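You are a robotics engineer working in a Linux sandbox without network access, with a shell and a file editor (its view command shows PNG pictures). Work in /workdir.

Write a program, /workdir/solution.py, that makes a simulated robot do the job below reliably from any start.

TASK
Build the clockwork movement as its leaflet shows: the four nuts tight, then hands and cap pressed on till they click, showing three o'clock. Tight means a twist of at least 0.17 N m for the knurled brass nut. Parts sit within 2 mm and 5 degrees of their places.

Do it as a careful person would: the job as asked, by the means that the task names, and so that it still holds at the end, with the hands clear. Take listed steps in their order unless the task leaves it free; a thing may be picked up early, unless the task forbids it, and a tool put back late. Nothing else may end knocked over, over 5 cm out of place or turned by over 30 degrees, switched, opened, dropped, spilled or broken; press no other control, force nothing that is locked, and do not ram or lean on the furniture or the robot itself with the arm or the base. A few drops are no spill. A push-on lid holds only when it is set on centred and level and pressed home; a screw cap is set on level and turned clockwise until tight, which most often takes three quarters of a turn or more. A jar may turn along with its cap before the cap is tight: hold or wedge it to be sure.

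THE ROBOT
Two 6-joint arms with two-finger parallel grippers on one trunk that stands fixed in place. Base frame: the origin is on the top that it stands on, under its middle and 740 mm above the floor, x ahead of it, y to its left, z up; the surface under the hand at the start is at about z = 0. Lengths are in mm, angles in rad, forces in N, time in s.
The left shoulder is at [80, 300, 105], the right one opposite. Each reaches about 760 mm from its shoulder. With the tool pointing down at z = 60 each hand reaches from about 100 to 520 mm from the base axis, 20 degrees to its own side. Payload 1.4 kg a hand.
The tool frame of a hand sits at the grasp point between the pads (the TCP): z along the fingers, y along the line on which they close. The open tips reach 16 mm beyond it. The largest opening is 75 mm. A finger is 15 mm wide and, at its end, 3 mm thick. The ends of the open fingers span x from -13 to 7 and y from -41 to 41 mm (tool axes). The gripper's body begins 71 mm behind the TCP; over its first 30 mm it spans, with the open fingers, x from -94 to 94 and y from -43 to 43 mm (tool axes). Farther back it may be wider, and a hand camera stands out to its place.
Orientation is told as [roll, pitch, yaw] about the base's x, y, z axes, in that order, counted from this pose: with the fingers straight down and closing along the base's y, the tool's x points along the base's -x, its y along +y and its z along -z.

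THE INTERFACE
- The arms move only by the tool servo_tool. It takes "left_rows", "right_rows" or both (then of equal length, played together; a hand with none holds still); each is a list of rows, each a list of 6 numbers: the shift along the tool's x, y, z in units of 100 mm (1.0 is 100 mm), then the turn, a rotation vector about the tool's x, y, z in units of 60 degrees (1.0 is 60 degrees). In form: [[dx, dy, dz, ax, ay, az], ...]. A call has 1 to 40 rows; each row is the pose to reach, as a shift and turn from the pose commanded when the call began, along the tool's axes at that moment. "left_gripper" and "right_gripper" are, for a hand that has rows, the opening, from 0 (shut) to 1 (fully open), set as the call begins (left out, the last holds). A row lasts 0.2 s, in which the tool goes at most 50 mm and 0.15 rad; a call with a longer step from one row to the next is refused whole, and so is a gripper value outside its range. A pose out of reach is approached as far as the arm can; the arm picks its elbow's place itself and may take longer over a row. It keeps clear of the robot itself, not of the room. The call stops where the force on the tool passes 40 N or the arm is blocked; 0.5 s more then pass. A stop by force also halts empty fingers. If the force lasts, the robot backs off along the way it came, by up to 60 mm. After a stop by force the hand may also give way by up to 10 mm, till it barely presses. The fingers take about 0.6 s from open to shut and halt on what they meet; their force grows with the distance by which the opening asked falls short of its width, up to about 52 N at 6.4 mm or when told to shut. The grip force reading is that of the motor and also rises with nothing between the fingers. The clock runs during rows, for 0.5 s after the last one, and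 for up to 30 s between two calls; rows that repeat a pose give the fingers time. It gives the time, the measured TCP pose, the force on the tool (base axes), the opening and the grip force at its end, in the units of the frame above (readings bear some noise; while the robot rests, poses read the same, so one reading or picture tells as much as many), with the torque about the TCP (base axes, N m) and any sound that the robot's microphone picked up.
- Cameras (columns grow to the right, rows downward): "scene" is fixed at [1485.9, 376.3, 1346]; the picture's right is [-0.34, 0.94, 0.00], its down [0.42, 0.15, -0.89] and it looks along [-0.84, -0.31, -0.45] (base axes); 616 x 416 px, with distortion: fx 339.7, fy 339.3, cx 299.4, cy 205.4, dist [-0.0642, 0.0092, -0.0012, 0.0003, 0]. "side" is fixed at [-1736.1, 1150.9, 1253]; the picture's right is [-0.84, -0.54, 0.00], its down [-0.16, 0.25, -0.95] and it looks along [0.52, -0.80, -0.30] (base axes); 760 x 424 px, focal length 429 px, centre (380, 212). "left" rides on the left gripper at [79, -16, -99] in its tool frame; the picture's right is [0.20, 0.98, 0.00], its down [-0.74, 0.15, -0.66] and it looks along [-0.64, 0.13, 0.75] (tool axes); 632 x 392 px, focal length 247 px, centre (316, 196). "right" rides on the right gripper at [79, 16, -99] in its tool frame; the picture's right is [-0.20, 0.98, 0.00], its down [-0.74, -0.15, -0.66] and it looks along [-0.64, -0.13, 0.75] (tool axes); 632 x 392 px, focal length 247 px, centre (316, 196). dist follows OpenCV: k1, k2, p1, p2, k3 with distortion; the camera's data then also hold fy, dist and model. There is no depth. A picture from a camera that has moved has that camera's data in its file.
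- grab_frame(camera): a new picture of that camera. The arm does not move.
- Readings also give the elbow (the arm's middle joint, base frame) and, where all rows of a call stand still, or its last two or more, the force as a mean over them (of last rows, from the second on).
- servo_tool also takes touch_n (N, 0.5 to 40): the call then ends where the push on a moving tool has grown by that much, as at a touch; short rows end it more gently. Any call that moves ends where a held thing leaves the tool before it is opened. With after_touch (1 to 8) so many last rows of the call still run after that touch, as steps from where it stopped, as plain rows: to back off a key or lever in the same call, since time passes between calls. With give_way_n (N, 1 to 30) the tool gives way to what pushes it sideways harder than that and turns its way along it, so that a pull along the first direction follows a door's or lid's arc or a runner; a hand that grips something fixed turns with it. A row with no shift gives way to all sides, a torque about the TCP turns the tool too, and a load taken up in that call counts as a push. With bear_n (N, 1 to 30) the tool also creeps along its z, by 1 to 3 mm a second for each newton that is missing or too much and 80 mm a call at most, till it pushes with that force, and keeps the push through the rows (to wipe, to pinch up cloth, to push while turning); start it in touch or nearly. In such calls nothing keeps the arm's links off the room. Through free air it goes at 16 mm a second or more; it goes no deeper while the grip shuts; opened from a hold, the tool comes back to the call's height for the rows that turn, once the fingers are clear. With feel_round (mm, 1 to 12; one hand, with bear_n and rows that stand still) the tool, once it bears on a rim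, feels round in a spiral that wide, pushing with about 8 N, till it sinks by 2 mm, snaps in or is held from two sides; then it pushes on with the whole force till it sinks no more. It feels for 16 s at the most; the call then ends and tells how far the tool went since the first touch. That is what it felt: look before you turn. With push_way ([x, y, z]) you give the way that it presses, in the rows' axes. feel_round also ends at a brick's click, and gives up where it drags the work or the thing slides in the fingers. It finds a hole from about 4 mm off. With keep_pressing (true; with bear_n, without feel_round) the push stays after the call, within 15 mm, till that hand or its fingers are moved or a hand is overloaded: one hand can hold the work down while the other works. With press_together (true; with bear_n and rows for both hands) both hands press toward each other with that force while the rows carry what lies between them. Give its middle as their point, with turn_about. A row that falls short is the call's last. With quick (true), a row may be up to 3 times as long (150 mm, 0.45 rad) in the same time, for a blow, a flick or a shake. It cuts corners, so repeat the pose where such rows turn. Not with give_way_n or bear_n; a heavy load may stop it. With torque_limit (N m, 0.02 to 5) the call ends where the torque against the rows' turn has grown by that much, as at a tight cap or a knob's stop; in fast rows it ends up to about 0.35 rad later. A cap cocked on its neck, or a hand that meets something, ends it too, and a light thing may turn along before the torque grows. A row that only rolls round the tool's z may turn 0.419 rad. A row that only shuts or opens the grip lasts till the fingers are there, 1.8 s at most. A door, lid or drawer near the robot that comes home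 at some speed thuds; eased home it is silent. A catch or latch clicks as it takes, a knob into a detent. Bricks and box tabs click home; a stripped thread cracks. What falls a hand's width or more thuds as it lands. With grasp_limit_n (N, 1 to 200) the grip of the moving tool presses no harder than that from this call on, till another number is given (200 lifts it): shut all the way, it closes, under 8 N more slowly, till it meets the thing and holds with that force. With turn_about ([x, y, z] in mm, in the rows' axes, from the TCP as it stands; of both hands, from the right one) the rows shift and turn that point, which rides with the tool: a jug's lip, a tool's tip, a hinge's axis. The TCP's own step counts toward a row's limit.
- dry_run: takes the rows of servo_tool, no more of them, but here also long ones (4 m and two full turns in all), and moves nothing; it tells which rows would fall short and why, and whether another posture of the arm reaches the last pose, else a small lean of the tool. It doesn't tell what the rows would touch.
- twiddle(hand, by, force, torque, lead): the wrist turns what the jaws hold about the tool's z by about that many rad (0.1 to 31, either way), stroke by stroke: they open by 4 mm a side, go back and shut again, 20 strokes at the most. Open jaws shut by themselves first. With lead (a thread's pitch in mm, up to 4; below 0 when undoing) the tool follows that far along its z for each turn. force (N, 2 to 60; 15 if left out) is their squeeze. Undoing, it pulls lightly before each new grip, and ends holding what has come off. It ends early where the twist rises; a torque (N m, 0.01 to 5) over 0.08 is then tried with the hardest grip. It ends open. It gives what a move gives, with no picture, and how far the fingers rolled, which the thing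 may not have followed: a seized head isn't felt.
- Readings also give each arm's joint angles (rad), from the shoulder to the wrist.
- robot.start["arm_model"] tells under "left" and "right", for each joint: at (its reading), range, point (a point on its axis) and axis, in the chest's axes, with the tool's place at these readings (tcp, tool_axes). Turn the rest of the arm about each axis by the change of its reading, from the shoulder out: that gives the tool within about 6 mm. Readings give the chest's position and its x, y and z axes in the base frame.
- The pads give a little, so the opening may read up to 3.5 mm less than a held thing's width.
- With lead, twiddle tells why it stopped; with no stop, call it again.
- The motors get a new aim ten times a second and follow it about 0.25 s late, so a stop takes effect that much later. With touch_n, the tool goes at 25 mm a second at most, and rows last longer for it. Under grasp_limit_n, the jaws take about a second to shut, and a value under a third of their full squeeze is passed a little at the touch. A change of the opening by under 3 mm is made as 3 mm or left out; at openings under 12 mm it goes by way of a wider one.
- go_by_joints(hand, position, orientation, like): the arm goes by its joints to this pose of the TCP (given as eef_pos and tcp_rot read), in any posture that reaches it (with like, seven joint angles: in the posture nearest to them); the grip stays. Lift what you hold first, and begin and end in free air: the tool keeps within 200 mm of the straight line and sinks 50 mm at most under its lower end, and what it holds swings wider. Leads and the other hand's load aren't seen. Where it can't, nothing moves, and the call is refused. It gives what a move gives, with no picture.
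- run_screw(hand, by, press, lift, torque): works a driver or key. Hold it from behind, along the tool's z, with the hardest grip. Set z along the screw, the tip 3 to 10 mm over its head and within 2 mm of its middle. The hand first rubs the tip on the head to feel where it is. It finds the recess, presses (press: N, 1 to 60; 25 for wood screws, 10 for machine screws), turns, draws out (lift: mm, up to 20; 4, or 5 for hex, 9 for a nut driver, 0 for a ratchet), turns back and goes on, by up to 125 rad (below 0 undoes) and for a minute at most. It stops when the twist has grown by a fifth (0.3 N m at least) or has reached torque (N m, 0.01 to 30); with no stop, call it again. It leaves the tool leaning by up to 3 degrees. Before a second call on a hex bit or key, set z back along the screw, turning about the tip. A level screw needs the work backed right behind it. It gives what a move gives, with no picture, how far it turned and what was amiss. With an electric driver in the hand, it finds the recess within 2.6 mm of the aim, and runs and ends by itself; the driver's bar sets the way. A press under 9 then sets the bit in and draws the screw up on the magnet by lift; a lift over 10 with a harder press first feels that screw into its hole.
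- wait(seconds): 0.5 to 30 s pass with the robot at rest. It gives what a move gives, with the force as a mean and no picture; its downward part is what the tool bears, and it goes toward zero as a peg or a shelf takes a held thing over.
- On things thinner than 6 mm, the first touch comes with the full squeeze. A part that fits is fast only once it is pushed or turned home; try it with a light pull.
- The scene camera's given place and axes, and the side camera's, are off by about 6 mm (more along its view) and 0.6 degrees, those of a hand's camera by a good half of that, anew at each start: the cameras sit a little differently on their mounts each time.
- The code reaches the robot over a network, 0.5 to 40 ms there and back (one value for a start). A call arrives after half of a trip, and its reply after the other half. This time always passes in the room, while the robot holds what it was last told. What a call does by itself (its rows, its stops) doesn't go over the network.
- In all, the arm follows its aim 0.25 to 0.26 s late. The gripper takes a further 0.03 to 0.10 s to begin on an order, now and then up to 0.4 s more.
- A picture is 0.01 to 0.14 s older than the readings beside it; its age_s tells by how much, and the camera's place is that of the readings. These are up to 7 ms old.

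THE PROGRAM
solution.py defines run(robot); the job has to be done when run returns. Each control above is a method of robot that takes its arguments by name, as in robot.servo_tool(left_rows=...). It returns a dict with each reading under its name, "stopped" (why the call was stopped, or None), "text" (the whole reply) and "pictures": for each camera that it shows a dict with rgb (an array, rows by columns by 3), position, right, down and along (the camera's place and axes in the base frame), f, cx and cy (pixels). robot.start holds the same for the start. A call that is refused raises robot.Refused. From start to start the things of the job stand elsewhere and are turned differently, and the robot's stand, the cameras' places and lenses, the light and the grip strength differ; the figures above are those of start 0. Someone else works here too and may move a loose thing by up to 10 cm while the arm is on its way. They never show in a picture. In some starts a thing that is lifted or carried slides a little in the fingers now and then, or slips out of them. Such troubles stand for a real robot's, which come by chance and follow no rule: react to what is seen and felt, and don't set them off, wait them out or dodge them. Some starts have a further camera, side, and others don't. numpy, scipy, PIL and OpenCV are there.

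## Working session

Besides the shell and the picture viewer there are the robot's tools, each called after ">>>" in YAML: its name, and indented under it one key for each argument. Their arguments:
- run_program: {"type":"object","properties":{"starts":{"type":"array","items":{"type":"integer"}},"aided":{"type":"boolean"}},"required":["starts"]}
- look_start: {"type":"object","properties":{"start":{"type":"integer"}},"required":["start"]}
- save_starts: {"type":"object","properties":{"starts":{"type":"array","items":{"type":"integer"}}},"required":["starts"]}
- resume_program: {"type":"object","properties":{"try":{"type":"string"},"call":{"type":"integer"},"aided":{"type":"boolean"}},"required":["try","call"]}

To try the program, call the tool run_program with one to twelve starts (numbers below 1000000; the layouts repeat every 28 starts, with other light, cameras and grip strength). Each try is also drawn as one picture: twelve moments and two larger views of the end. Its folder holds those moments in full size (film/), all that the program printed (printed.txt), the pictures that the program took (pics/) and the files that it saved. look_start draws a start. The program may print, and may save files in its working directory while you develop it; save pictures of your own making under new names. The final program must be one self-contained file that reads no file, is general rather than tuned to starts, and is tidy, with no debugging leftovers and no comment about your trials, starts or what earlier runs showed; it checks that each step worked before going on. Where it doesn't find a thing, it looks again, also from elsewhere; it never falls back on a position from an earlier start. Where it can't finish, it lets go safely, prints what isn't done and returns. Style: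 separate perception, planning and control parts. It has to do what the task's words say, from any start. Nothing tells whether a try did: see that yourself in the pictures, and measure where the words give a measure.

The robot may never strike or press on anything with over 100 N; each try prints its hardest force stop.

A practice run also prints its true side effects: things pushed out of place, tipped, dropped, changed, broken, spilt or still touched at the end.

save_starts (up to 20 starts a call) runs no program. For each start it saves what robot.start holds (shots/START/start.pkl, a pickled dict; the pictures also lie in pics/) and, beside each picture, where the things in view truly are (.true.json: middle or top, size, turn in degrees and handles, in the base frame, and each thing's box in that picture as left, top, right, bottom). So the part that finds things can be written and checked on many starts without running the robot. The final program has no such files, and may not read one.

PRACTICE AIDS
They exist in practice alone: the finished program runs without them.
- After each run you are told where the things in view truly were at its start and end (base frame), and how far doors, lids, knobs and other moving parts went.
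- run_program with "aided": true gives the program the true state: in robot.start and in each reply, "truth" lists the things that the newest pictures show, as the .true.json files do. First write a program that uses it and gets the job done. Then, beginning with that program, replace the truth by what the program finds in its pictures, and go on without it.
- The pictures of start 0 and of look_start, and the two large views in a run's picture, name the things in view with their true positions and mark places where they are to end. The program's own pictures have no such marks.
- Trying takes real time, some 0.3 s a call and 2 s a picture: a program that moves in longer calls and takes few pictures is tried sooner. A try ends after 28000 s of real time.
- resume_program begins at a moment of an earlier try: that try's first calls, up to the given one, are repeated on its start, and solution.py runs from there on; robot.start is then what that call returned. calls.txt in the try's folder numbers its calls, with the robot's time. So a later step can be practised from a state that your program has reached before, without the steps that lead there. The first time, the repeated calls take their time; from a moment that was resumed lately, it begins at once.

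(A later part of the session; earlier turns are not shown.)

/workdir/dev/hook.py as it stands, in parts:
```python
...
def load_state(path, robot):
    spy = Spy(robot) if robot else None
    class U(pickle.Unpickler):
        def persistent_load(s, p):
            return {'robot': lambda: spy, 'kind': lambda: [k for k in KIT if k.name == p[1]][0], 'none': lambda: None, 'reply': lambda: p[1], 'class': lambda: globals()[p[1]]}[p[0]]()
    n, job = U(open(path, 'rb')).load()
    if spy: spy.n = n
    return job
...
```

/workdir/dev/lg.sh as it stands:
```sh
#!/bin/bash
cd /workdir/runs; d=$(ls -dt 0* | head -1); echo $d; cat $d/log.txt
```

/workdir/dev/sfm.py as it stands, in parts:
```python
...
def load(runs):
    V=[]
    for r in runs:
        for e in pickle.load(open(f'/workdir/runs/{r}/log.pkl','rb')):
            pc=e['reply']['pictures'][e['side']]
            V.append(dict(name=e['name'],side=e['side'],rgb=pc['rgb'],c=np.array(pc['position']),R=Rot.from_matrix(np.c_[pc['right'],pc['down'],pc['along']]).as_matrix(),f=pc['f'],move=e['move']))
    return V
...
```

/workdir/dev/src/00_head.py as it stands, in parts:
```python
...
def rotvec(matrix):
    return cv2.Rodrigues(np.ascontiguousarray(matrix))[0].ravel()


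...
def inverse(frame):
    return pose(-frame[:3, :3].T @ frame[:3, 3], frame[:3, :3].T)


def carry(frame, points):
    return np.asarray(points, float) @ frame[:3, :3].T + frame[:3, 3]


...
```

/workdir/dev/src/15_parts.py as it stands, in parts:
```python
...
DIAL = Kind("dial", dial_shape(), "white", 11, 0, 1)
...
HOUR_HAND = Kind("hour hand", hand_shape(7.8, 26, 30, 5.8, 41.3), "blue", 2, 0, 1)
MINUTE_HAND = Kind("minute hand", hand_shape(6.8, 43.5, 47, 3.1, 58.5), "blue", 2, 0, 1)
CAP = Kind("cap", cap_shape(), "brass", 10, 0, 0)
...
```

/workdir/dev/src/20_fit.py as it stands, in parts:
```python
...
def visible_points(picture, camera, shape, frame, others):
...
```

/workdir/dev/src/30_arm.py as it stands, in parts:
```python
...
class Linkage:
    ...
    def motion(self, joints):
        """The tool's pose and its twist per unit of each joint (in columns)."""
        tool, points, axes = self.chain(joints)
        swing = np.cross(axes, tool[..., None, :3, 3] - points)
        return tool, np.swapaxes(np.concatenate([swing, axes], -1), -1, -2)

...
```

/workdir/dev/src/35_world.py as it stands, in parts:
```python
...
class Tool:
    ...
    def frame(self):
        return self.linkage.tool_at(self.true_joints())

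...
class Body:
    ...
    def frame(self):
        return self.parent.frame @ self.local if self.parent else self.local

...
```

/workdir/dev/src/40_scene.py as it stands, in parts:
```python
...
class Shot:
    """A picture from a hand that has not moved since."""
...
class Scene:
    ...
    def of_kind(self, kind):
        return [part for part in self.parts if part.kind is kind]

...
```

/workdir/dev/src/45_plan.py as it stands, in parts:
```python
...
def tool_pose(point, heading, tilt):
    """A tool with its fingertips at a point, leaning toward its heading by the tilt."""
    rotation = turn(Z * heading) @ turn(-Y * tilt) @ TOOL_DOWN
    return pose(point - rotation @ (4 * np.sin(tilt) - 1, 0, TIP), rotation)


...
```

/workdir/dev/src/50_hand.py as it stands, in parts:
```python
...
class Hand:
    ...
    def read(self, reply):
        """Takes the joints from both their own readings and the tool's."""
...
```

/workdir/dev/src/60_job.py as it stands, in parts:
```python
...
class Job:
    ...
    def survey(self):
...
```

```bash
cd /workdir/dev; ./lg.sh | grep -v "    look" | cut -c1-200
```

```text
021_start8
nut left gap 9.0 tilt 0.08 score 16.2
    travel 150 spare 2.0 [ -1.8  -2.0   4.6 | -0.6   0.7   0.3]
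    settle 153 [-1.4 -1.   0. ] [ 0.5  0.5 -0.4]
    at grip [  1.1   1.1   1.1 | -0.4  -0.2  -0.0]
    width 23.3
    in tool [ -1.4   0.3  -0.9 |  0.1   0.7   0.5]
    travel 158 spare 2.0 [ -0.8   3.2   1.2 |  0.0  -0.7  -0.1]
    settle 161 [-0.3  1.6 -2.1] [ 0.1 -0.2 -0.6]
    gate 162 t 297 [  1.1   0.1  -1.6 | -0.2   0.2   0.0] F [ 1.2 -0.3  1. ] w 23.3
CKPT nut_in call 162
    lowered 163 t 298 [  1.1   0.1  -1.8 | -0.3  -0.1   0.0] F [ 1.5 -1.3  2.6] w 23.3
    released 166 t 302 [  1.0  -0.5  -1.8 | -0.8   0.5  -0.5] F [-3.5  1.3 -2.7] w 36.3
  tighten left stroke 3.36 tilt 0.00
    travel 167 spare 1.0 [  1.7   0.3   2.8 | -0.5  -0.7  -0.1]
    settle 172 [-1.8 -0.7  0.5] [ 0.1 -0.2 -2.9] [-0.2  0.5 -2.6] [0.2 0.7 0.4]
    stroke 175 True 3.36 total 3.4 tip [-0.6 -0.4 -0.7] [ 2.1 -0.7  2.4] [-0.01  0.15  0.07] 23.7
    stroke 177 True 3.36 total 6.7 tip [-0.1 -0.2  0.2] [ 1.7 -0.6  2.1] [-0.05  0.05  0.06] 23.3
    stroke 179 True 3.36 total 10.1 tip [-0.5 -0.1 -0.2] [2.2 0.  1.7] [-0.04  0.2   0.06] 23.7
    stroke 181 True 3.36 total 13.4 tip [-0.6 -0.9  0.5] [ 4.6 -2.1  3.1] [0.1  0.31 0.04] 23.7
    stroke 183 True 3.36 total 16.8 tip [-0.5 -0.8  0.1] [ 2.6 -1.5  2.7] [0.04 0.28 0.06] 23.3
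    stroke 185 True 3.36 total 20.2 tip [-0.7 -1.  -0.2] [ 2.7 -1.5  2.8] [0.02 0.23 0.02] 23.7
    stroke 187 True 3.36 total 23.5 tip [-0.3 -0.9 -0.1] [ 2.7 -1.5  1.8] [0.08 0.33 0.07] 23.7
    stroke 189 True 3.36 total 26.9 tip [-0.6 -1.   0.4] [ 3.  -1.8  2.6] [0.12 0.37 0.04] 23.3
    stroke 191 True 3.36 total 30.2 tip [-0.5 -0.7  0.5] [ 3.1 -1.7  3. ] [0.1  0.39 0.08] 23.7
    stroke 193 True 3.36 total 33.6 tip [-0.8 -0.7 -0.5] [ 3.7 -2.7  2. ] [0.22 0.32 0.07] 23.7
    stroke 195 True 3.36 total 37.0 tip [-0.9 -1.1 -0.2] [ 2.5 -1.4  2.3] [0.07 0.34 0.  ] 23.3
    stroke 197 False 1.22 total 38.2 tip [-0.9 -0.4  0.7] [ 2.1 -0.4  0.8] [-0.01  0.04 -0.12] 23.7
    proof 199 False -0.01 [-0.05  0.03  0.02] 23.7
    nut at [80.   51.8  80.49]
CKPT s6 call 202
nut left gap 7.8 tilt 0.16 score 14.6
    travel 203 spare 1.1 [  1.1  -1.7   3.3 | -0.9   0.5  -0.0]
    settle 205 [-0.   0.3 -0.1]
    at grip [ -0.5  -0.7   1.6 | -0.3  -0.0  -0.4]
    width 23.7
    in tool [  1.0   0.3   0.3 | -0.5   0.6  -0.6]
    travel 210 spare 2.0 [ -1.5  -2.3  -6.1 |  0.3   0.7  -0.8]
    settle 212 [-0.3 -0.  -0.3]
    gate 213 t 482 [  0.7  -0.2   1.7 | -0.1  -0.4   0.2] F [ 0.8 -0.4  0.3] w 23.7
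CKPT nut_in call 213
    lowered 214 t 484 [  0.5  -0.4  -1.4 | -0.3  -0.6   0.2] F [ 1.9 -1.5  2.4] w 23.7
    released 217 t 486 [  0.4  -0.3  -0.9 | -0.3   0.2   2.5] F [ 2.4 -1.7  0.7] w 36.6
  tighten left stroke 3.36 tilt 0.08
    travel 218 spare 0.6 [  2.8   1.3   4.1 | -0.6  -1.0   0.5]
    settle 221 [-1.2 -0.1 -1.9] [-0.7 -0.1 -0.5]
    stroke 224 True 3.36 total 3.4 tip [ 1.1  0.7 -0.8] [ 3.8 -3.1  2. ] [0.22 0.25 0.04] 23.7
    stroke 226 True 3.36 total 6.7 tip [0.4 0.6 0.1] [ 2.2 -0.5  0.8] [0.01 0.21 0.  ] 23.3
    stroke 228 True 3.36 total 10.1 tip [ 0.9  0.9 -0.3] [ 1.9 -0.1  1.3] [-0.01  0.08  0.05] 24.1
    stroke 230 True 3.36 total 13.4 tip [ 0.7  0.6 -0. ] [ 2.2 -1.7  2. ] [0.2  0.27 0.09] 23.7
    stroke 232 True 3.36 total 16.8 tip [ 0.4  0.3 -0.1] [ 3.5 -2.2  3. ] [0.1  0.24 0.03] 23.7
    stroke 234 True 3.36 total 20.2 tip [ 1.2  0.9 -0.8] [ 4.2 -2.4  3.4] [0.25 0.33 0.05] 24.1
    stroke 236 True 3.36 total 23.5 tip [ 1.   1.4 -0.4] [-1.6  1.9 -0.4] [-0.03  0.01  0.05] 23.3
    stroke 238 True 3.36 total 26.9 tip [ 1.2  1.5 -0.3] [ 5.4 -1.7  3.3] [0.23 0.39 0.04] 23.7
    stroke 240 True 3.36 total 30.2 tip [ 0.6  0.3 -1.1] [ 2.7 -1.5  2.5] [0.24 0.28 0.06] 23.7
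    stroke 242 True 3.36 total 33.6 tip [ 0.3  0.2 -0.9] [ 3.1 -2.1  1.8] [0.11 0.27 0.01] 23.3
    stroke 244 True 3.36 total 37.0 tip [ 1.3  1.2 -1.3] [ 3.1 -1.5  1.6] [0.14 0.29 0.04] 24.1
    stroke 246 False 1.17 total 38.1 tip [-3.2 -0.6 -0.7] [ 1.2 -0.9  1.5] [-0.04  0.07 -0.04] 23.3
    proof 248 False -0.00 [ 0.    0.18 -0.03] 23.3
    nut at [ 79.89 -51.94  80.47]
CKPT s7 call 251
nut left gap 9.4 tilt 0.00 score 16.9
    travel 252 spare 2.0 [ -0.0   0.8   1.7 | -0.4   0.6  -0.3]
    settle 256 [ 0.3 -1.3  4.8] [-1.  -0.  -2.1] [-0.  -0.1  0.6]
    at grip [  0.0   0.4  -0.6 |  0.2  -0.1  -0.1]
    width 23.7
    in tool [ -0.9   0.2  -1.7 | -0.0   0.3  -0.1]
    travel 261 spare 2.0 [  1.1  -0.0  -1.1 |  0.1   0.2   0.1]
    settle 264 [0.4 0.7 0.3] [0.6 0.  0. ]
    gate 265 t 669 [  0.2  -0.2  -0.4 | -0.3  -0.1  -0.1] F [ 1.2 -1.   1.5] w 23.7
CKPT nut_in call 265
    lowered 266 t 670 [  0.1  -0.5  -0.7 | -0.4  -0.2  -0.2] F [ 1.4 -2.3  6.5] w 23.7
    released 269 t 673 [  0.3  -0.1  -0.7 |  0.1  -0.4  -0.2] F [-0.7  0.1 -1.3] w 36.6
  tighten left stroke 3.36 tilt 0.00
    travel 270 spare 1.3 [ -0.5  -1.0  -1.5 | -0.5  -0.1  -0.8]
    settle 273 [-0.5  1.1  2.2] [-0.1  0.4 -0.2]
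    stroke 276 True 3.36 total 3.4 tip [-0.3  0.1 -1.3] [ 0.1 -1.3  2.1] [ 0.06 -0.06  0.12] 23.7
    stroke 278 True 3.36 total 6.7 tip [-0.3  0.2 -1.2] [0.3 0.1 1.6] [0.09 0.16 0.07] 23.3
    stroke 280 True 3.36 total 10.1 tip [-1.1 -0.2 -1.1] [-0.1  1.1  0.7] [-0.12 -0.03  0.05] 23.7
    stroke 282 True 3.36 total 13.4 tip [-0.1  0.3 -2. ] [ 1.8 -1.3  0.3] [0.02 0.14 0.02] 23.7
    stroke 284 True 3.36 total 16.8 tip [-0.   0.5 -0.7] [ 1.7 -0.3  3. ] [0.05 0.23 0.01] 23.3
    stroke 286 True 3.36 total 20.2 tip [-0.3  0.6 -0.8] [ 0.4 -0.2 -0.4] [-0.18 -0.16  0.07] 23.7
    stroke 288 True 3.36 total 23.5 tip [-0.1  0.9 -0.6] [-0.8  1.2 -0.2] [-0.21 -0.19  0.08] 23.3
    stroke 290 True 3.36 total 26.9 tip [-0.2  1.  -1.1] [-2.3  1.7 -0.2] [-0.14 -0.24  0.07] 23.7
    stroke 292 True 3.36 total 30.2 tip [-0.1  1.2 -0.8] [-0.4 -0.9 -0.3] [-0.15 -0.23  0.07] 23.7
    stroke 294 True 3.36 total 33.6 tip [-0.2  0.4 -0.5] [-0.1  0.   0.4] [-0.18 -0.24  0.04] 23.3
    stroke 296 True 3.36 total 37.0 tip [ 0.1  1.1 -0.4] [ 0.9 -2.6  1.4] [-0.04 -0.23  0.06] 23.7
    stroke 298 False 1.20 total 38.2 tip [-1.7 -0.   0.2] [1.2 1.2 0.8] [ 0.03  0.03 -0.02] 23.7
    proof 300 False -0.00 [-0.12  0.26  0.02] 23.3
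    nut at [-80.    52.3   80.76]
CKPT s8 call 303
nut left gap 9.4 tilt 0.00 score 15.9
    travel 304 spare 2.0 [  2.7   4.0  -6.0 |  1.0   0.3   0.6]
    settle 307 [-2.6 -1.7  2.3] [-0.1 -0.3  0.5]
    at grip [  0.2  -0.7   1.5 | -0.1  -0.1  -0.2]
    width 23.7
    in tool [  1.9   0.0   1.3 |  0.0   0.8  -0.4]
    travel 312 spare 2.0 [ -0.6  -1.5   1.6 | -0.1   0.2  -0.5]
    settle 317 [ 0.2  1.2 -1. ] [ 1.  -0.4  0.3] [0.6 0.1 2.4] [0.  0.3 0.5]
    gate 318 t 860 [ -0.3   0.0  -0.0 |  0.0  -0.1   0.1] F [ 1.6 -2.   2.3] w 23.7
CKPT nut_in call 318
    lowered 319 t 862 [ -0.1  -0.1  -0.4 | -0.1  -0.2   0.1] F [ 1.7 -2.1  6.2] w 23.7
    released 322 t 865 [  0.1   0.2  -0.3 |  0.5  -0.1   0.9] F [-0.9  0.   0. ] w 36.6
  tighten left stroke 3.36 tilt 0.00
    travel 323 spare 0.3 [ -0.2  -0.8  -3.1 | -0.5   0.3   0.6]
    settle 327 [-0.7  0.7  2.8] [ 0.1  1.3 -0.1] [0.7 0.3 1.9]
    stroke 330 True 3.36 total 3.4 tip [ 0.7  0.5 -0.6] [2.  0.8 1.6] [-0.19  0.01  0.04] 23.7
    stroke 332 True 3.36 total 6.7 tip [ 0.3  0.6 -1. ] [-0.2 -1.   0.3] [-0.01  0.02  0.05] 23.3
    stroke 334 True 3.36 total 10.1 tip [ 0.   0.2 -0.8] [-1.4 -0.2  0.5] [-0.02 -0.01  0.05] 23.7
    stroke 336 True 3.36 total 13.4 tip [ 0.7  0.6 -0.7] [ 1.  -0.7  2.1] [-0.02  0.06  0.03] 23.7
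    stroke 338 True 3.36 total 16.8 tip [ 0.1  0.2 -0.5] [ 1.4 -0.3  2.6] [-0.1   0.04  0.07] 23.3
    stroke 340 True 3.36 total 20.2 tip [ 0.1  0.4 -1.1] [-0.1 -0.7  0.4] [-0.15 -0.16  0.04] 23.7
    stroke 342 True 3.36 total 23.5 tip [ 0.  -0.1 -1.2] [ 1.9 -1.4  2.3] [0.09 0.11 0.03] 23.7
    stroke 344 True 3.36 total 26.9 tip [ 0.1  0.5 -0.8] [ 0.3 -0.1  0.5] [-0.24 -0.18  0.01] 23.3
    stroke 346 True 3.36 total 30.2 tip [ 0.1  0.4 -1.5] [ 2.3 -1.9  2. ] [0.02 0.13 0.03] 23.7
    stroke 348 True 3.36 total 33.6 tip [ 0.   0.5 -0.6] [ 0.  -0.9  0.8] [-0.19 -0.05  0.05] 23.3
    stroke 350 True 3.36 total 37.0 tip [-0.5 -0.2 -1.2] [ 2.  -2.6  2.8] [0.26 0.26 0.  ] 23.7
    stroke 352 False 1.27 total 38.2 tip [-2.2 -0.2 -0.6] [ 3.7 -3.6  1.9] [-0.05  0.13 -0.13] 23.7
    proof 354 False 0.00 [-0.11  0.12  0.03] 23.7
    nut at [-80.06 -51.78  80.44]
CKPT s9 call 357
dial right gap 5.5 tilt 0.32 score 10.6
    travel 359 spare 2.0 [  7.5   4.3  12.1 |  1.8  -2.5  -0.1]
    settle 362 [2.  2.2 5. ] [-0.1  0.2 -0. ]
    at grip [ -1.2  -1.0  -0.7 | -0.0   0.1   0.1]
    width 18.9
    in tool [  1.0   0.1  -1.5 |  1.1   0.1   1.9]
    travel 367 spare 2.0 [ -0.3  -0.3  -2.1 |  0.1   1.0   0.6]
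    settle 374 [-0.3 -0.1 -2.9] [-0.6 -1.  -2.4] [-0.8 -0.1  0.6] [-0.1  1.  -0. ] [-0.3 -0.9 -1.9] [-0.1 -0.4  0.4]
    gate 375 t 1060 [  0.5  -0.5   0.7 | -0.0  -0.3   0.1] F [-0.3  1.6  0.3] w 18.9
CKPT dial_in call 375
    lowered 376 t 1061 [  0.5  -0.3   0.8 |  0.4  -0.5   0.1] F [-0.1  1.6  1.5] w 18.9
    released 379 t 1064 [ -0.4  -0.4   0.6 | -0.1  -0.1   0.3] F [-0.6 -1.7 -0.7] w 32.6
CKPT s10 call 379
hour hand left gap 4.1 tilt 0.08 score 11.3
    travel 381 spare 2.0 [  0.6  -0.1   2.5 | -0.4   0.2  -0.6]
    settle 384 [-1.4 -0.5  0.4] [ 0.3  0.6 -1.9]
    at grip [  0.5   0.3   1.5 | -0.1  -0.0  -0.3]
    width 13.7
    in tool [ -0.1  -0.1  -0.6 |  0.8  -2.2   2.5]
    travel 389 spare 2.0 [ -0.7  -1.1   0.6 | -0.2  -0.1  -0.3]
    settle 394 [0.9 0.3 0.1] [ 0.6  0.8 -2.4] [ 0.3 -0.1 -1.4] [-0.   0.4 -0.3]
    gate 395 t 1099 [ -0.0   0.6  16.4 | -0.1   0.0   0.0] F [ 0.6 -1.3  0.6] w 13.7
CKPT hour_in call 395
    lowered 397 t 1102 [  0.1   0.5   0.1 | -0.3  -0.2   0.0] F [ 1.2 -1.5  7.5] w 13.7
    press 5 398 t 1104 [ -0.6   0.2  -0.9 | -0.5  -0.2  -0.1] F [0.1 0.1 6.9] w 13.7
    press 10 399 t 1106 [ -0.6   0.4  -1.6 | -0.6   0.0   0.1] F [-0.4 -0.2 10.2] w 13.7
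    press 15 400 t 1107 [ -0.8   0.4  -2.0 | -0.6   0.1  -0.1] F [ 0.6 -0.3 16.1] w 13.7
    press 20 401 t 1108 [ -1.3  -0.3  -2.6 | -0.7   0.2  -0.2] F [ 1.5 -0.9 19.7] w 13.7
      ! call 402 None [('heard', 'snap')]
    press 25 402 t 1110 [ -1.4   0.4  -4.7 | -0.4   0.7  -0.2] F [ 0.5 -1.6 23. ] w 13.7
    press 30 403 t 1112 [ -2.8   0.1  -6.5 | -0.1   0.9  -0.4] F [ 1.2 -0.4 26. ] w 13.7
    eased 404 t 1113 [  0.1   0.8  -1.1 | -0.5  -0.1  -0.3] F [ 1.8 -0.5  1.8] w 13.7
    released 407 t 1116 [  0.1   0.2  -1.5 | -0.6  -0.7   0.8] F [-0.7  1.1 -0.8] w 27.8
CKPT s11 call 407
minute hand left gap 3.8 tilt 0.08 score 10.8
    travel 408 spare 2.0 [  0.3   0.6   4.1 | -0.6   0.2  -0.0]
    settle 412 [0.7 0.9 0.5] [-0.9  0.5 -0.7] [-0.8  0.2 -1.1]
    at grip [ -0.1   0.7   0.4 | -0.0  -0.1  -0.0]
    width 12.2
    in tool [ -0.6  -0.1  -1.0 |  0.6  -0.4   2.8]
    travel 417 spare 1.8 [  0.1   0.3   0.9 | -0.3  -0.1  -0.3]
    settle 421 [-0.7 -0.4 -3.8] [ 0.5 -0.8  0.8] [-0.1 -0.4  1. ]
    gate 422 t 1144 [  0.3   0.5  10.4 |  0.0   0.1   0.1] F [-0.1 -1.   0.5] w 11.8
CKPT minute_in call 422
    lowered 424 t 1147 [  0.0   0.4   0.7 | -0.1  -0.0   0.1] F [ 1.3 -1.9  5.6] w 11.8
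    press 5 425 t 1148 [ -0.3   0.3   0.2 | -0.5  -0.3   0.1] F [ 1.2 -1.1  7.6] w 11.8
    press 10 426 t 1150 [ -0.4   0.5  -0.6 | -0.4  -0.3   0.0] F [ 0.3  0.1 10. ] w 11.8
    press 15 427 t 1151 [ -0.2   0.9  -1.3 | -0.3  -0.1   0.0] F [ 0.2 -0.6 16.1] w 11.8
    press 20 428 t 1153 [ -0.2   1.1  -1.8 | -0.4   0.0   0.0] F [ 0.7 -1.5 20.7] w 11.8
      ! call 429 None [('heard', 'snap')]
    press 25 429 t 1154 [ -0.9   1.4  -4.1 | -0.2   0.3   0.2] F [ 0.2 -0.7 22.8] w 11.8
    press 30 430 t 1156 [ -1.8   1.4  -6.3 |  0.1   0.8   0.3] F [ 1.1 -0.7 26.2] w 11.8
    eased 431 t 1157 [ -0.5  -0.4  -0.5 | -0.5  -0.1   0.2] F [ 1.1 -0.2  1.2] w 11.8
    released 434 t 1160 [ -0.0  -0.0  -0.3 | -0.6  -0.7  -2.7] F [-1.3  0.6 -0.8] w 25.9
CKPT s12 call 434
cap right gap 5.8 tilt 0.40 score 9.4
    travel 436 spare 2.0 [  0.8   1.1   6.0 |  1.0  -0.0   0.1]
    settle 438 [ 0.5 -0.6  0.9]
    at grip [  0.7  -0.2   1.9 |  0.5  -0.6   0.1]
    width 12.9
    in tool [  0.7   0.3  -0.5 |  0.1   0.7  -0.0]
    travel 443 spare 2.0 [ -0.3   0.2  -4.2 | -0.5   0.0  -0.0]
    settle 446 [ 0.7  0.1 -0.8] [ 0.  -0.2  0.3]
    gate 447 t 1192 [ -0.1  -0.3   2.5 |  0.3   0.3   0.1] F [2.4 3.6 2. ] w 12.9
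CKPT cap_in call 447
    lowered 448 t 1194 [  0.1   0.1   1.3 |  0.8  -0.1   0.1] F [ 0.  -0.4  2.8] w 12.9
    press 5 449 t 1195 [ -0.4   0.1   0.6 |  1.1  -0.2   0.1] F [ 0.2 -0.7  5.9] w 12.9
    press 10 450 t 1197 [ -1.2   0.5  -0.7 |  0.9  -0.0   0.2] F [-1.3 -0.9 12.1] w 12.9
      ! call 451 None [('heard', 'snap')]
    press 15 451 t 1198 [ -1.0  -0.3  -2.9 |  0.8   0.1   0.2] F [-1.9 -2.4 15.8] w 12.9
    press 20 452 t 1200 [ -1.8   0.3  -3.9 |  0.7   0.1   0.3] F [-2.3 -3.7 20.1] w 12.9
    press 25 453 t 1201 [ -1.8  -0.1  -8.7 |  0.3   0.4   0.3] F [-3.  -4.3 22.9] w 12.9
    press 30 454 t 1203 [ -2.7  -0.6 -14.1 | -0.4   0.9   0.5] F [-3.8 -4.3 25.4] w 12.9
    eased 455 t 1204 [  0.7  -0.2  -1.3 |  1.0  -0.1   0.2] F [-1.6 -0.7 -2.5] w 12.9
    released 458 t 1207 [  0.7   0.8  -0.1 |  0.6  -0.0  -0.8] F [-1.8 -1.6 -1.7] w 25.9
CKPT s13 call 458
```

```bash
cd /workdir/dev; ./lg.sh | tail -62 | grep "    look" | cut -c1-260; cat > t8.py <<'E'
from use import *
exec(open('hook.py').read())
import __main__
for n in ('s11','s12','cap_in','s13'):
    job=load_state('/workdir/runs/021_start8/ck_%s.pkl'%n,None)
    for k in (DIAL,HOUR_HAND,MINUTE_HAND,CAP):
        p=job.scene.of_kind(k)[0]
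        if p.parent is job.plate: print(n,k.name,p.local[:3,3],np.degrees(rotvec(p.local[:3,:3])))
E
python t8.py; cd ../runs/021_start8; python -c "
import cv2,numpy as np
ims=[cv2.imread('o%d.jpg'%n) for n in (407,434,458)]
cv2.imwrite('/tmp/a.png',np.hstack([i[250:784,330:930] for i in ims]))"
```

```text
    look 407 left back p 0.67/151/4 | front  0.67/257/2 | dial 0.79/137/1 | minute 0.79/60/3 | hour h 0.66/73/2 | great  0.49/81/2 | !!anchor 0.00/0/0 | minute 0.53/89/2 | small  0.57/84/2 | escape 0.54/72/1 | nut 0.85/99/0 | nut 0.71/100/0 | cap 0.85/41/2
    look 409 left back p 0.73/189/10 | front  0.57/174/4 | dial 0.55/85/10 | minute 0.91/110/2 | hour h 0.57/105/4 | great  0.62/202/3 | !!anchor 0.00/0/0 | minute 0.52/24/3 | small  0.44/52/8 | !!escape 0.31/49/2 | nut 0.65/100/2 | cap 0.88/68/0
    look 416 left back p 0.79/191/4 | front  0.56/173/4 | dial 0.50/92/3 | minute 0.79/33/3 | hour h 0.56/96/5 | great  0.63/189/1 | !!anchor 0.46/14/12 | minute 0.44/40/2 | small  0.51/46/2 | !!escape 0.00/0/0 | nut 0.70/100/2 | cap 0.87/68/1
    look 418 left back p 0.72/77/5 | front  0.63/217/7 | dial 0.84/129/3 | !!hour h 0.66/105/83 | great  0.45/66/3 | !!anchor 0.50/14/3 | minute 0.54/89/1 | small  0.53/104/1 | escape 0.43/46/0 | nut 0.75/60/2 | nut 0.77/100/0
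    look 434 left back p 0.80/42/10 | front  0.64/222/4 | dial 0.76/132/2 | minute 0.78/106/3 | !!hour h 0.57/86/89 | great  0.47/75/5 | anchor 0.55/46/8 | minute 0.56/87/1 | small  0.55/108/0 | escape 0.45/31/1 | nut 0.72/41/2 | nut 0.76/63/1 | nut 0.73/100/1
    look 437 right back p 0.66/279/15 | great  0.46/139/4 | nut 0.59/71/2 | cap 0.80/68/7
    look 442 right back p 0.65/239/7 | great  0.47/171/2 | small  0.44/53/2 | nut 0.68/62/2 | cap 0.87/26/2
    look 444 right back p 0.59/124/4 | front  0.56/243/2 | dial 0.78/139/1 | minute 0.75/116/4 | !!hour h 0.45/93/47 | great  0.47/21/3 | anchor 0.44/62/4 | minute 0.55/56/3 | !!small  0.35/43/4 | !!escape 0.35/67/1 | nut 0.73/99/2 | nut 0.75/101/1 | nut 0.75/
    look 458 right back p 0.57/104/2 | front  0.54/258/5 | dial 0.79/140/1 | minute 0.70/106/5 | !!hour h 0.53/94/96 | !!great  0.29/15/5 | anchor 0.50/42/8 | minute 0.49/57/2 | !!small  0.39/29/17 | !!escape 0.22/72/1 | nut 0.71/100/2 | nut 0.73/100/0 | nut 0
s11 dial [-0.36 -0.34 80.5 ] [-0.11 -0.   -0.03]
s11 hour hand [ 0.11  0.2  91.46] [  0.02  -1.05 -89.17]
s12 dial [-0.26 -0.35 80.35] [ 0.01 -0.05  0.08]
s12 hour hand [-0.02 -0.02 91.67] [ -2.27  -1.11 -88.58]
s12 minute hand [ -0.    -0.02 100.67] [-0.6  -0.69 -2.68]
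cap_in dial [-0.25 -0.31 80.37] [ 0.01 -0.02  0.07]
cap_in hour hand [-0.   -0.01 91.66] [ -2.27  -1.11 -88.57]
cap_in minute hand [  0.06   0.05 100.56] [ 0.15 -0.38 -2.99]
s13 dial [-0.24 -0.3  80.38] [ 0.02 -0.01  0.06]
s13 hour hand [ 0.01 -0.01 91.66] [ -2.27  -1.11 -88.57]
s13 minute hand [  0.23   0.06 100.45] [ 0.66 -0.42 -3.07]
s13 cap [  0.74   0.84 108.94] [ 0.56 -0.26 44.24]
```

View /tmp/a.png

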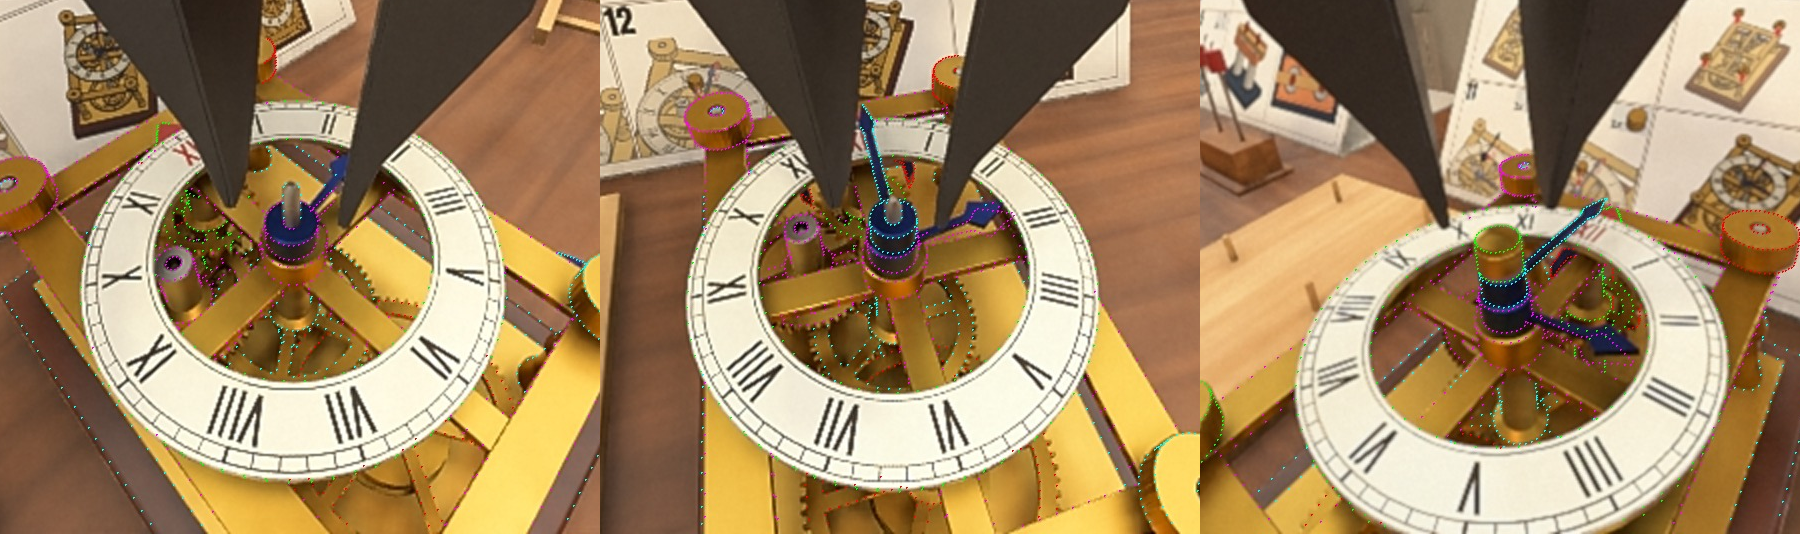

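```bash
cd /workdir/runs/021_start8; ls o3[89]* o4*; python -c "
import cv2,numpy as np
ims=[]
for n,b in ((388,(350,300)),(390,(400,300)),(407,(400,300)),(409,(0,100)),(416,(0,100)),(418,(400,300))):
    i=cv2.imread('o%d.jpg'%n); c=cv2.resize(i[b[1]:b[1]+330,b[0]:b[0]+400],None,fx=1.5,fy=1.5,interpolation=cv2.INTER_CUBIC); cv2.putText(c,str(n),(5,25),0,1,(255,255,255),2); ims.append(c)
cv2.imwrite('/tmp/a.png',np.vstack([np.hstack(ims[:3]),np.hstack(ims[3:])]))"
```

```text
o382.jpg
o388.jpg
o390.jpg
o407.jpg
o409.jpg
o416.jpg
o418.jpg
o434.jpg
o437.jpg
o442.jpg
o444.jpg
o458.jpg
```

View /tmp/a.png

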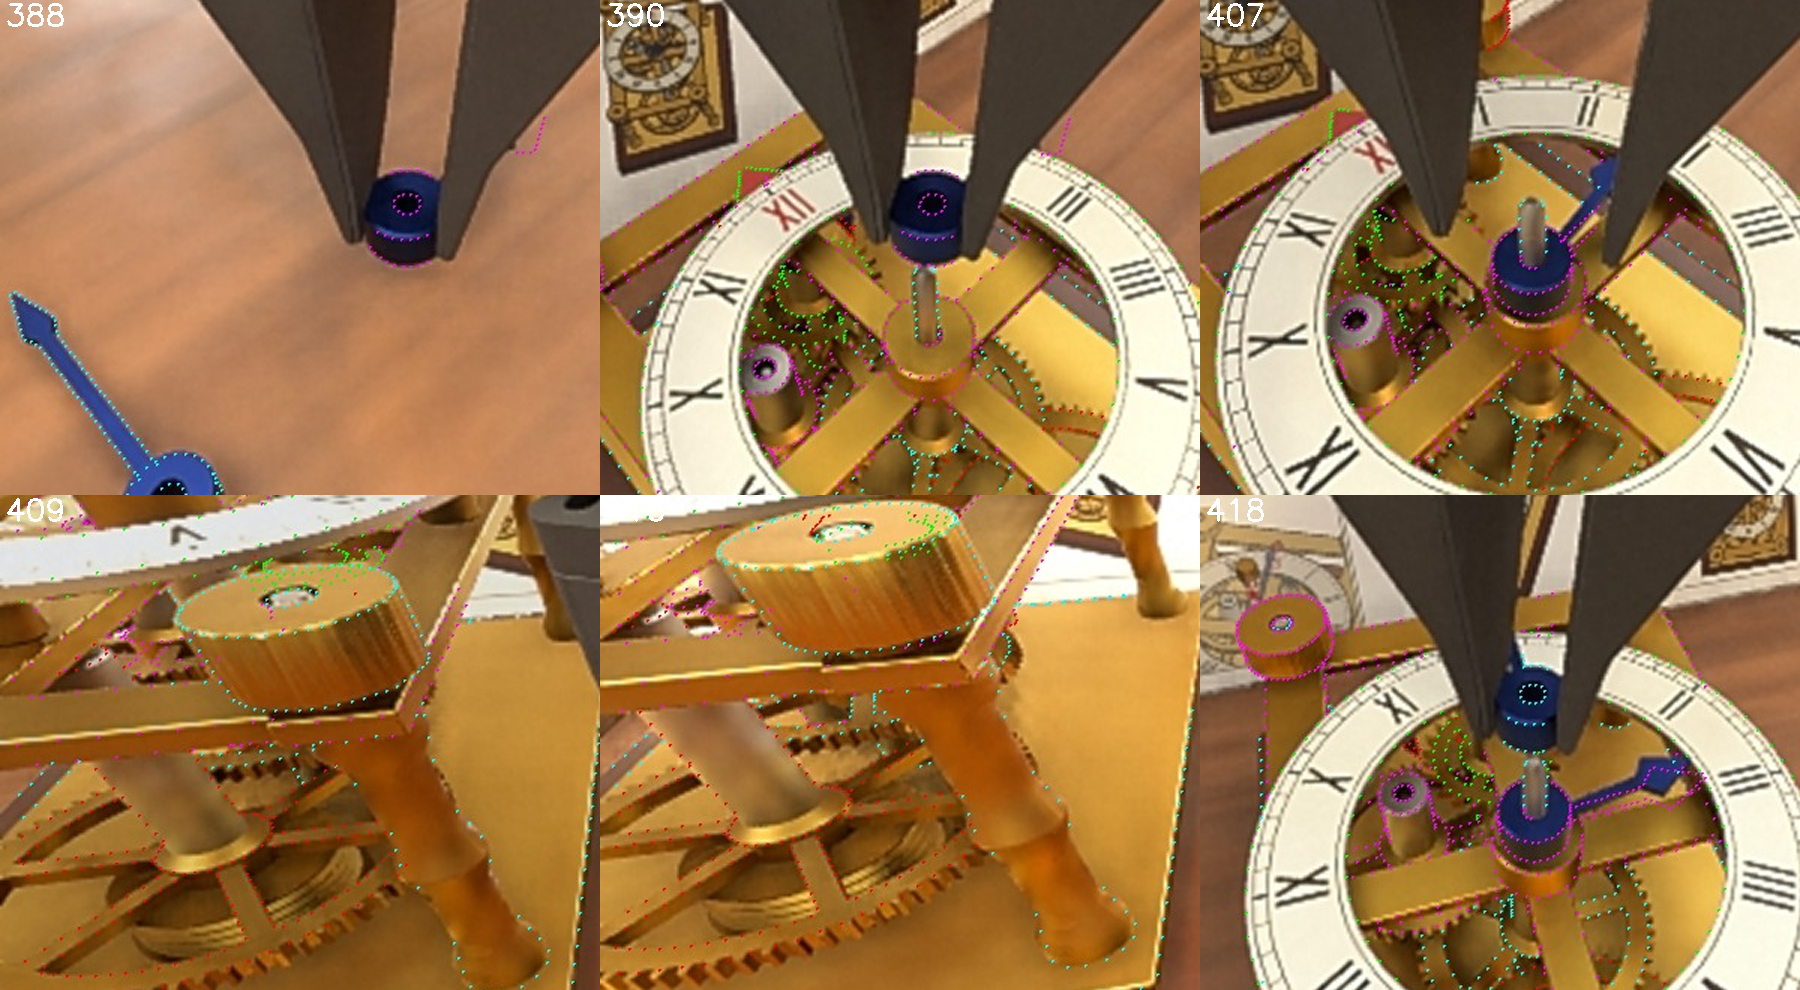

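```bash
cd /workdir/dev; df -h /workdir | tail -1; cat > t9.py <<'E'
from use import *
exec(open('hook.py').read())
# visibility of a held pointer vs. heading offset
job=load_state('/workdir/runs/021_start8/ck_s11.pkl',None)
st=pickle.load(open('../runs/009_start8/survey.pkl','rb'))[0]
for hand in job.hands:
  for k,w in ((HOUR_HAND,14),(MINUTE_HAND,12)):
    for tilt in (0,0.4):
      out=[]
      hand.opening=w; shot=Shot(hand,st['pictures'][hand.side])
      for a in list(range(-30,31,5))+[150,180,210]:
        f=hand.tool.frame@inverse(tool_pose(Z*2.5,np.radians(a),tilt))
        p,t=visible_points(shot.picture,hand.camera.frame,k.shape,f,[])
        x=carry(inverse(f),p)[:,0]; out.append('%d:%d/%d'%(a,(x>9).sum(),x.max()))
      print(hand.side,k.name[:4],tilt,*out)
# stiffness
L=pickle.load(open('/workdir/runs/021_start8/lag.pkl','rb'))
for side in ('left','right'):
    link=[h for h in job.hands if h.side==side][0].linkage
    D=np.array([np.r_[a-q,link.motion(q)[1].T@np.r_[F/1000,M]] for s,a,q,F,M,stop in L if s==side and not stop])
    print(side,len(D),[np.polyfit(D[:,6+j],D[:,j],1).round(4) for j in range(6)])
E
python t9.py
```

```text
/dev/vda        252G  2.3G   79G   3% /
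left hour 0 -30:4/16 -25:13/32 -20:22/36 -15:32/40 -10:39/40 -5:39/40 0:28/40 5:20/36 10:8/30 15:3/14 20:1/11 25:0/7 30:4/33 150:45/40 180:46/40 210:46/40
left hour 0.4 -30:1/16 -25:12/32 -20:17/37 -15:28/40 -10:33/40 -5:30/40 0:20/39 5:15/34 10:5/30 15:0/7 20:4/33 25:11/40 30:17/40 150:45/40 180:46/40 210:45/40
left minu 0 -30:3/13 -25:5/16 -20:10/24 -15:31/49 -10:62/57 -5:59/57 0:26/49 5:8/21 10:4/15 15:2/12 20:0/6 25:0/6 30:10/54 150:67/57 180:68/57 210:67/57
left minu 0.4 -30:0/6 -25:2/16 -20:9/27 -15:27/53 -10:60/57 -5:42/57 0:15/47 5:5/21 10:1/15 15:0/6 20:10/57 25:31/57 30:46/57 150:66/57 180:68/57 210:66/57
right hour 0 -30:1/11 -25:2/13 -20:4/16 -15:12/32 -10:21/36 -5:32/40 0:39/40 5:44/40 10:38/40 15:29/39 20:22/34 25:10/30 30:4/16 150:46/40 180:46/40 210:46/40
right hour 0.4 -30:12/40 -25:5/34 -20:1/16 -15:7/30 -10:15/34 -5:21/39 0:31/40 5:36/40 10:32/40 15:25/40 20:16/36 25:8/30 30:1/16 150:44/40 180:46/40 210:45/40
right minu 0 -30:0/6 -25:0/6 -20:1/10 -15:4/15 -10:9/22 -5:25/47 0:58/57 5:66/57 10:53/57 15:24/46 20:8/21 25:4/15 30:3/13 150:67/57 180:68/57 210:67/57
right minu 0.4 -30:38/57 -25:19/57 -20:0/6 -15:1/15 -10:4/19 -5:11/30 0:36/56 5:59/57 10:53/57 15:21/49 20:7/24 25:1/15 30:0/6 150:66/57 180:68/57 210:66/57
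left 225 [array([-0., -0.]), array([-0.01, -0.  ]), array([-0.01, -0.  ]), array([ 0.  , -0.01]), array([-0., -0.]), array([ 0.01, -0.  ])]
right 38 [array([0., 0.]), array([-0.01, -0.  ]), array([-0.01,  0.01]), array([-0.01, -0.  ]), array([-0.,  0.]), array([-0.02,  0.  ])]
```

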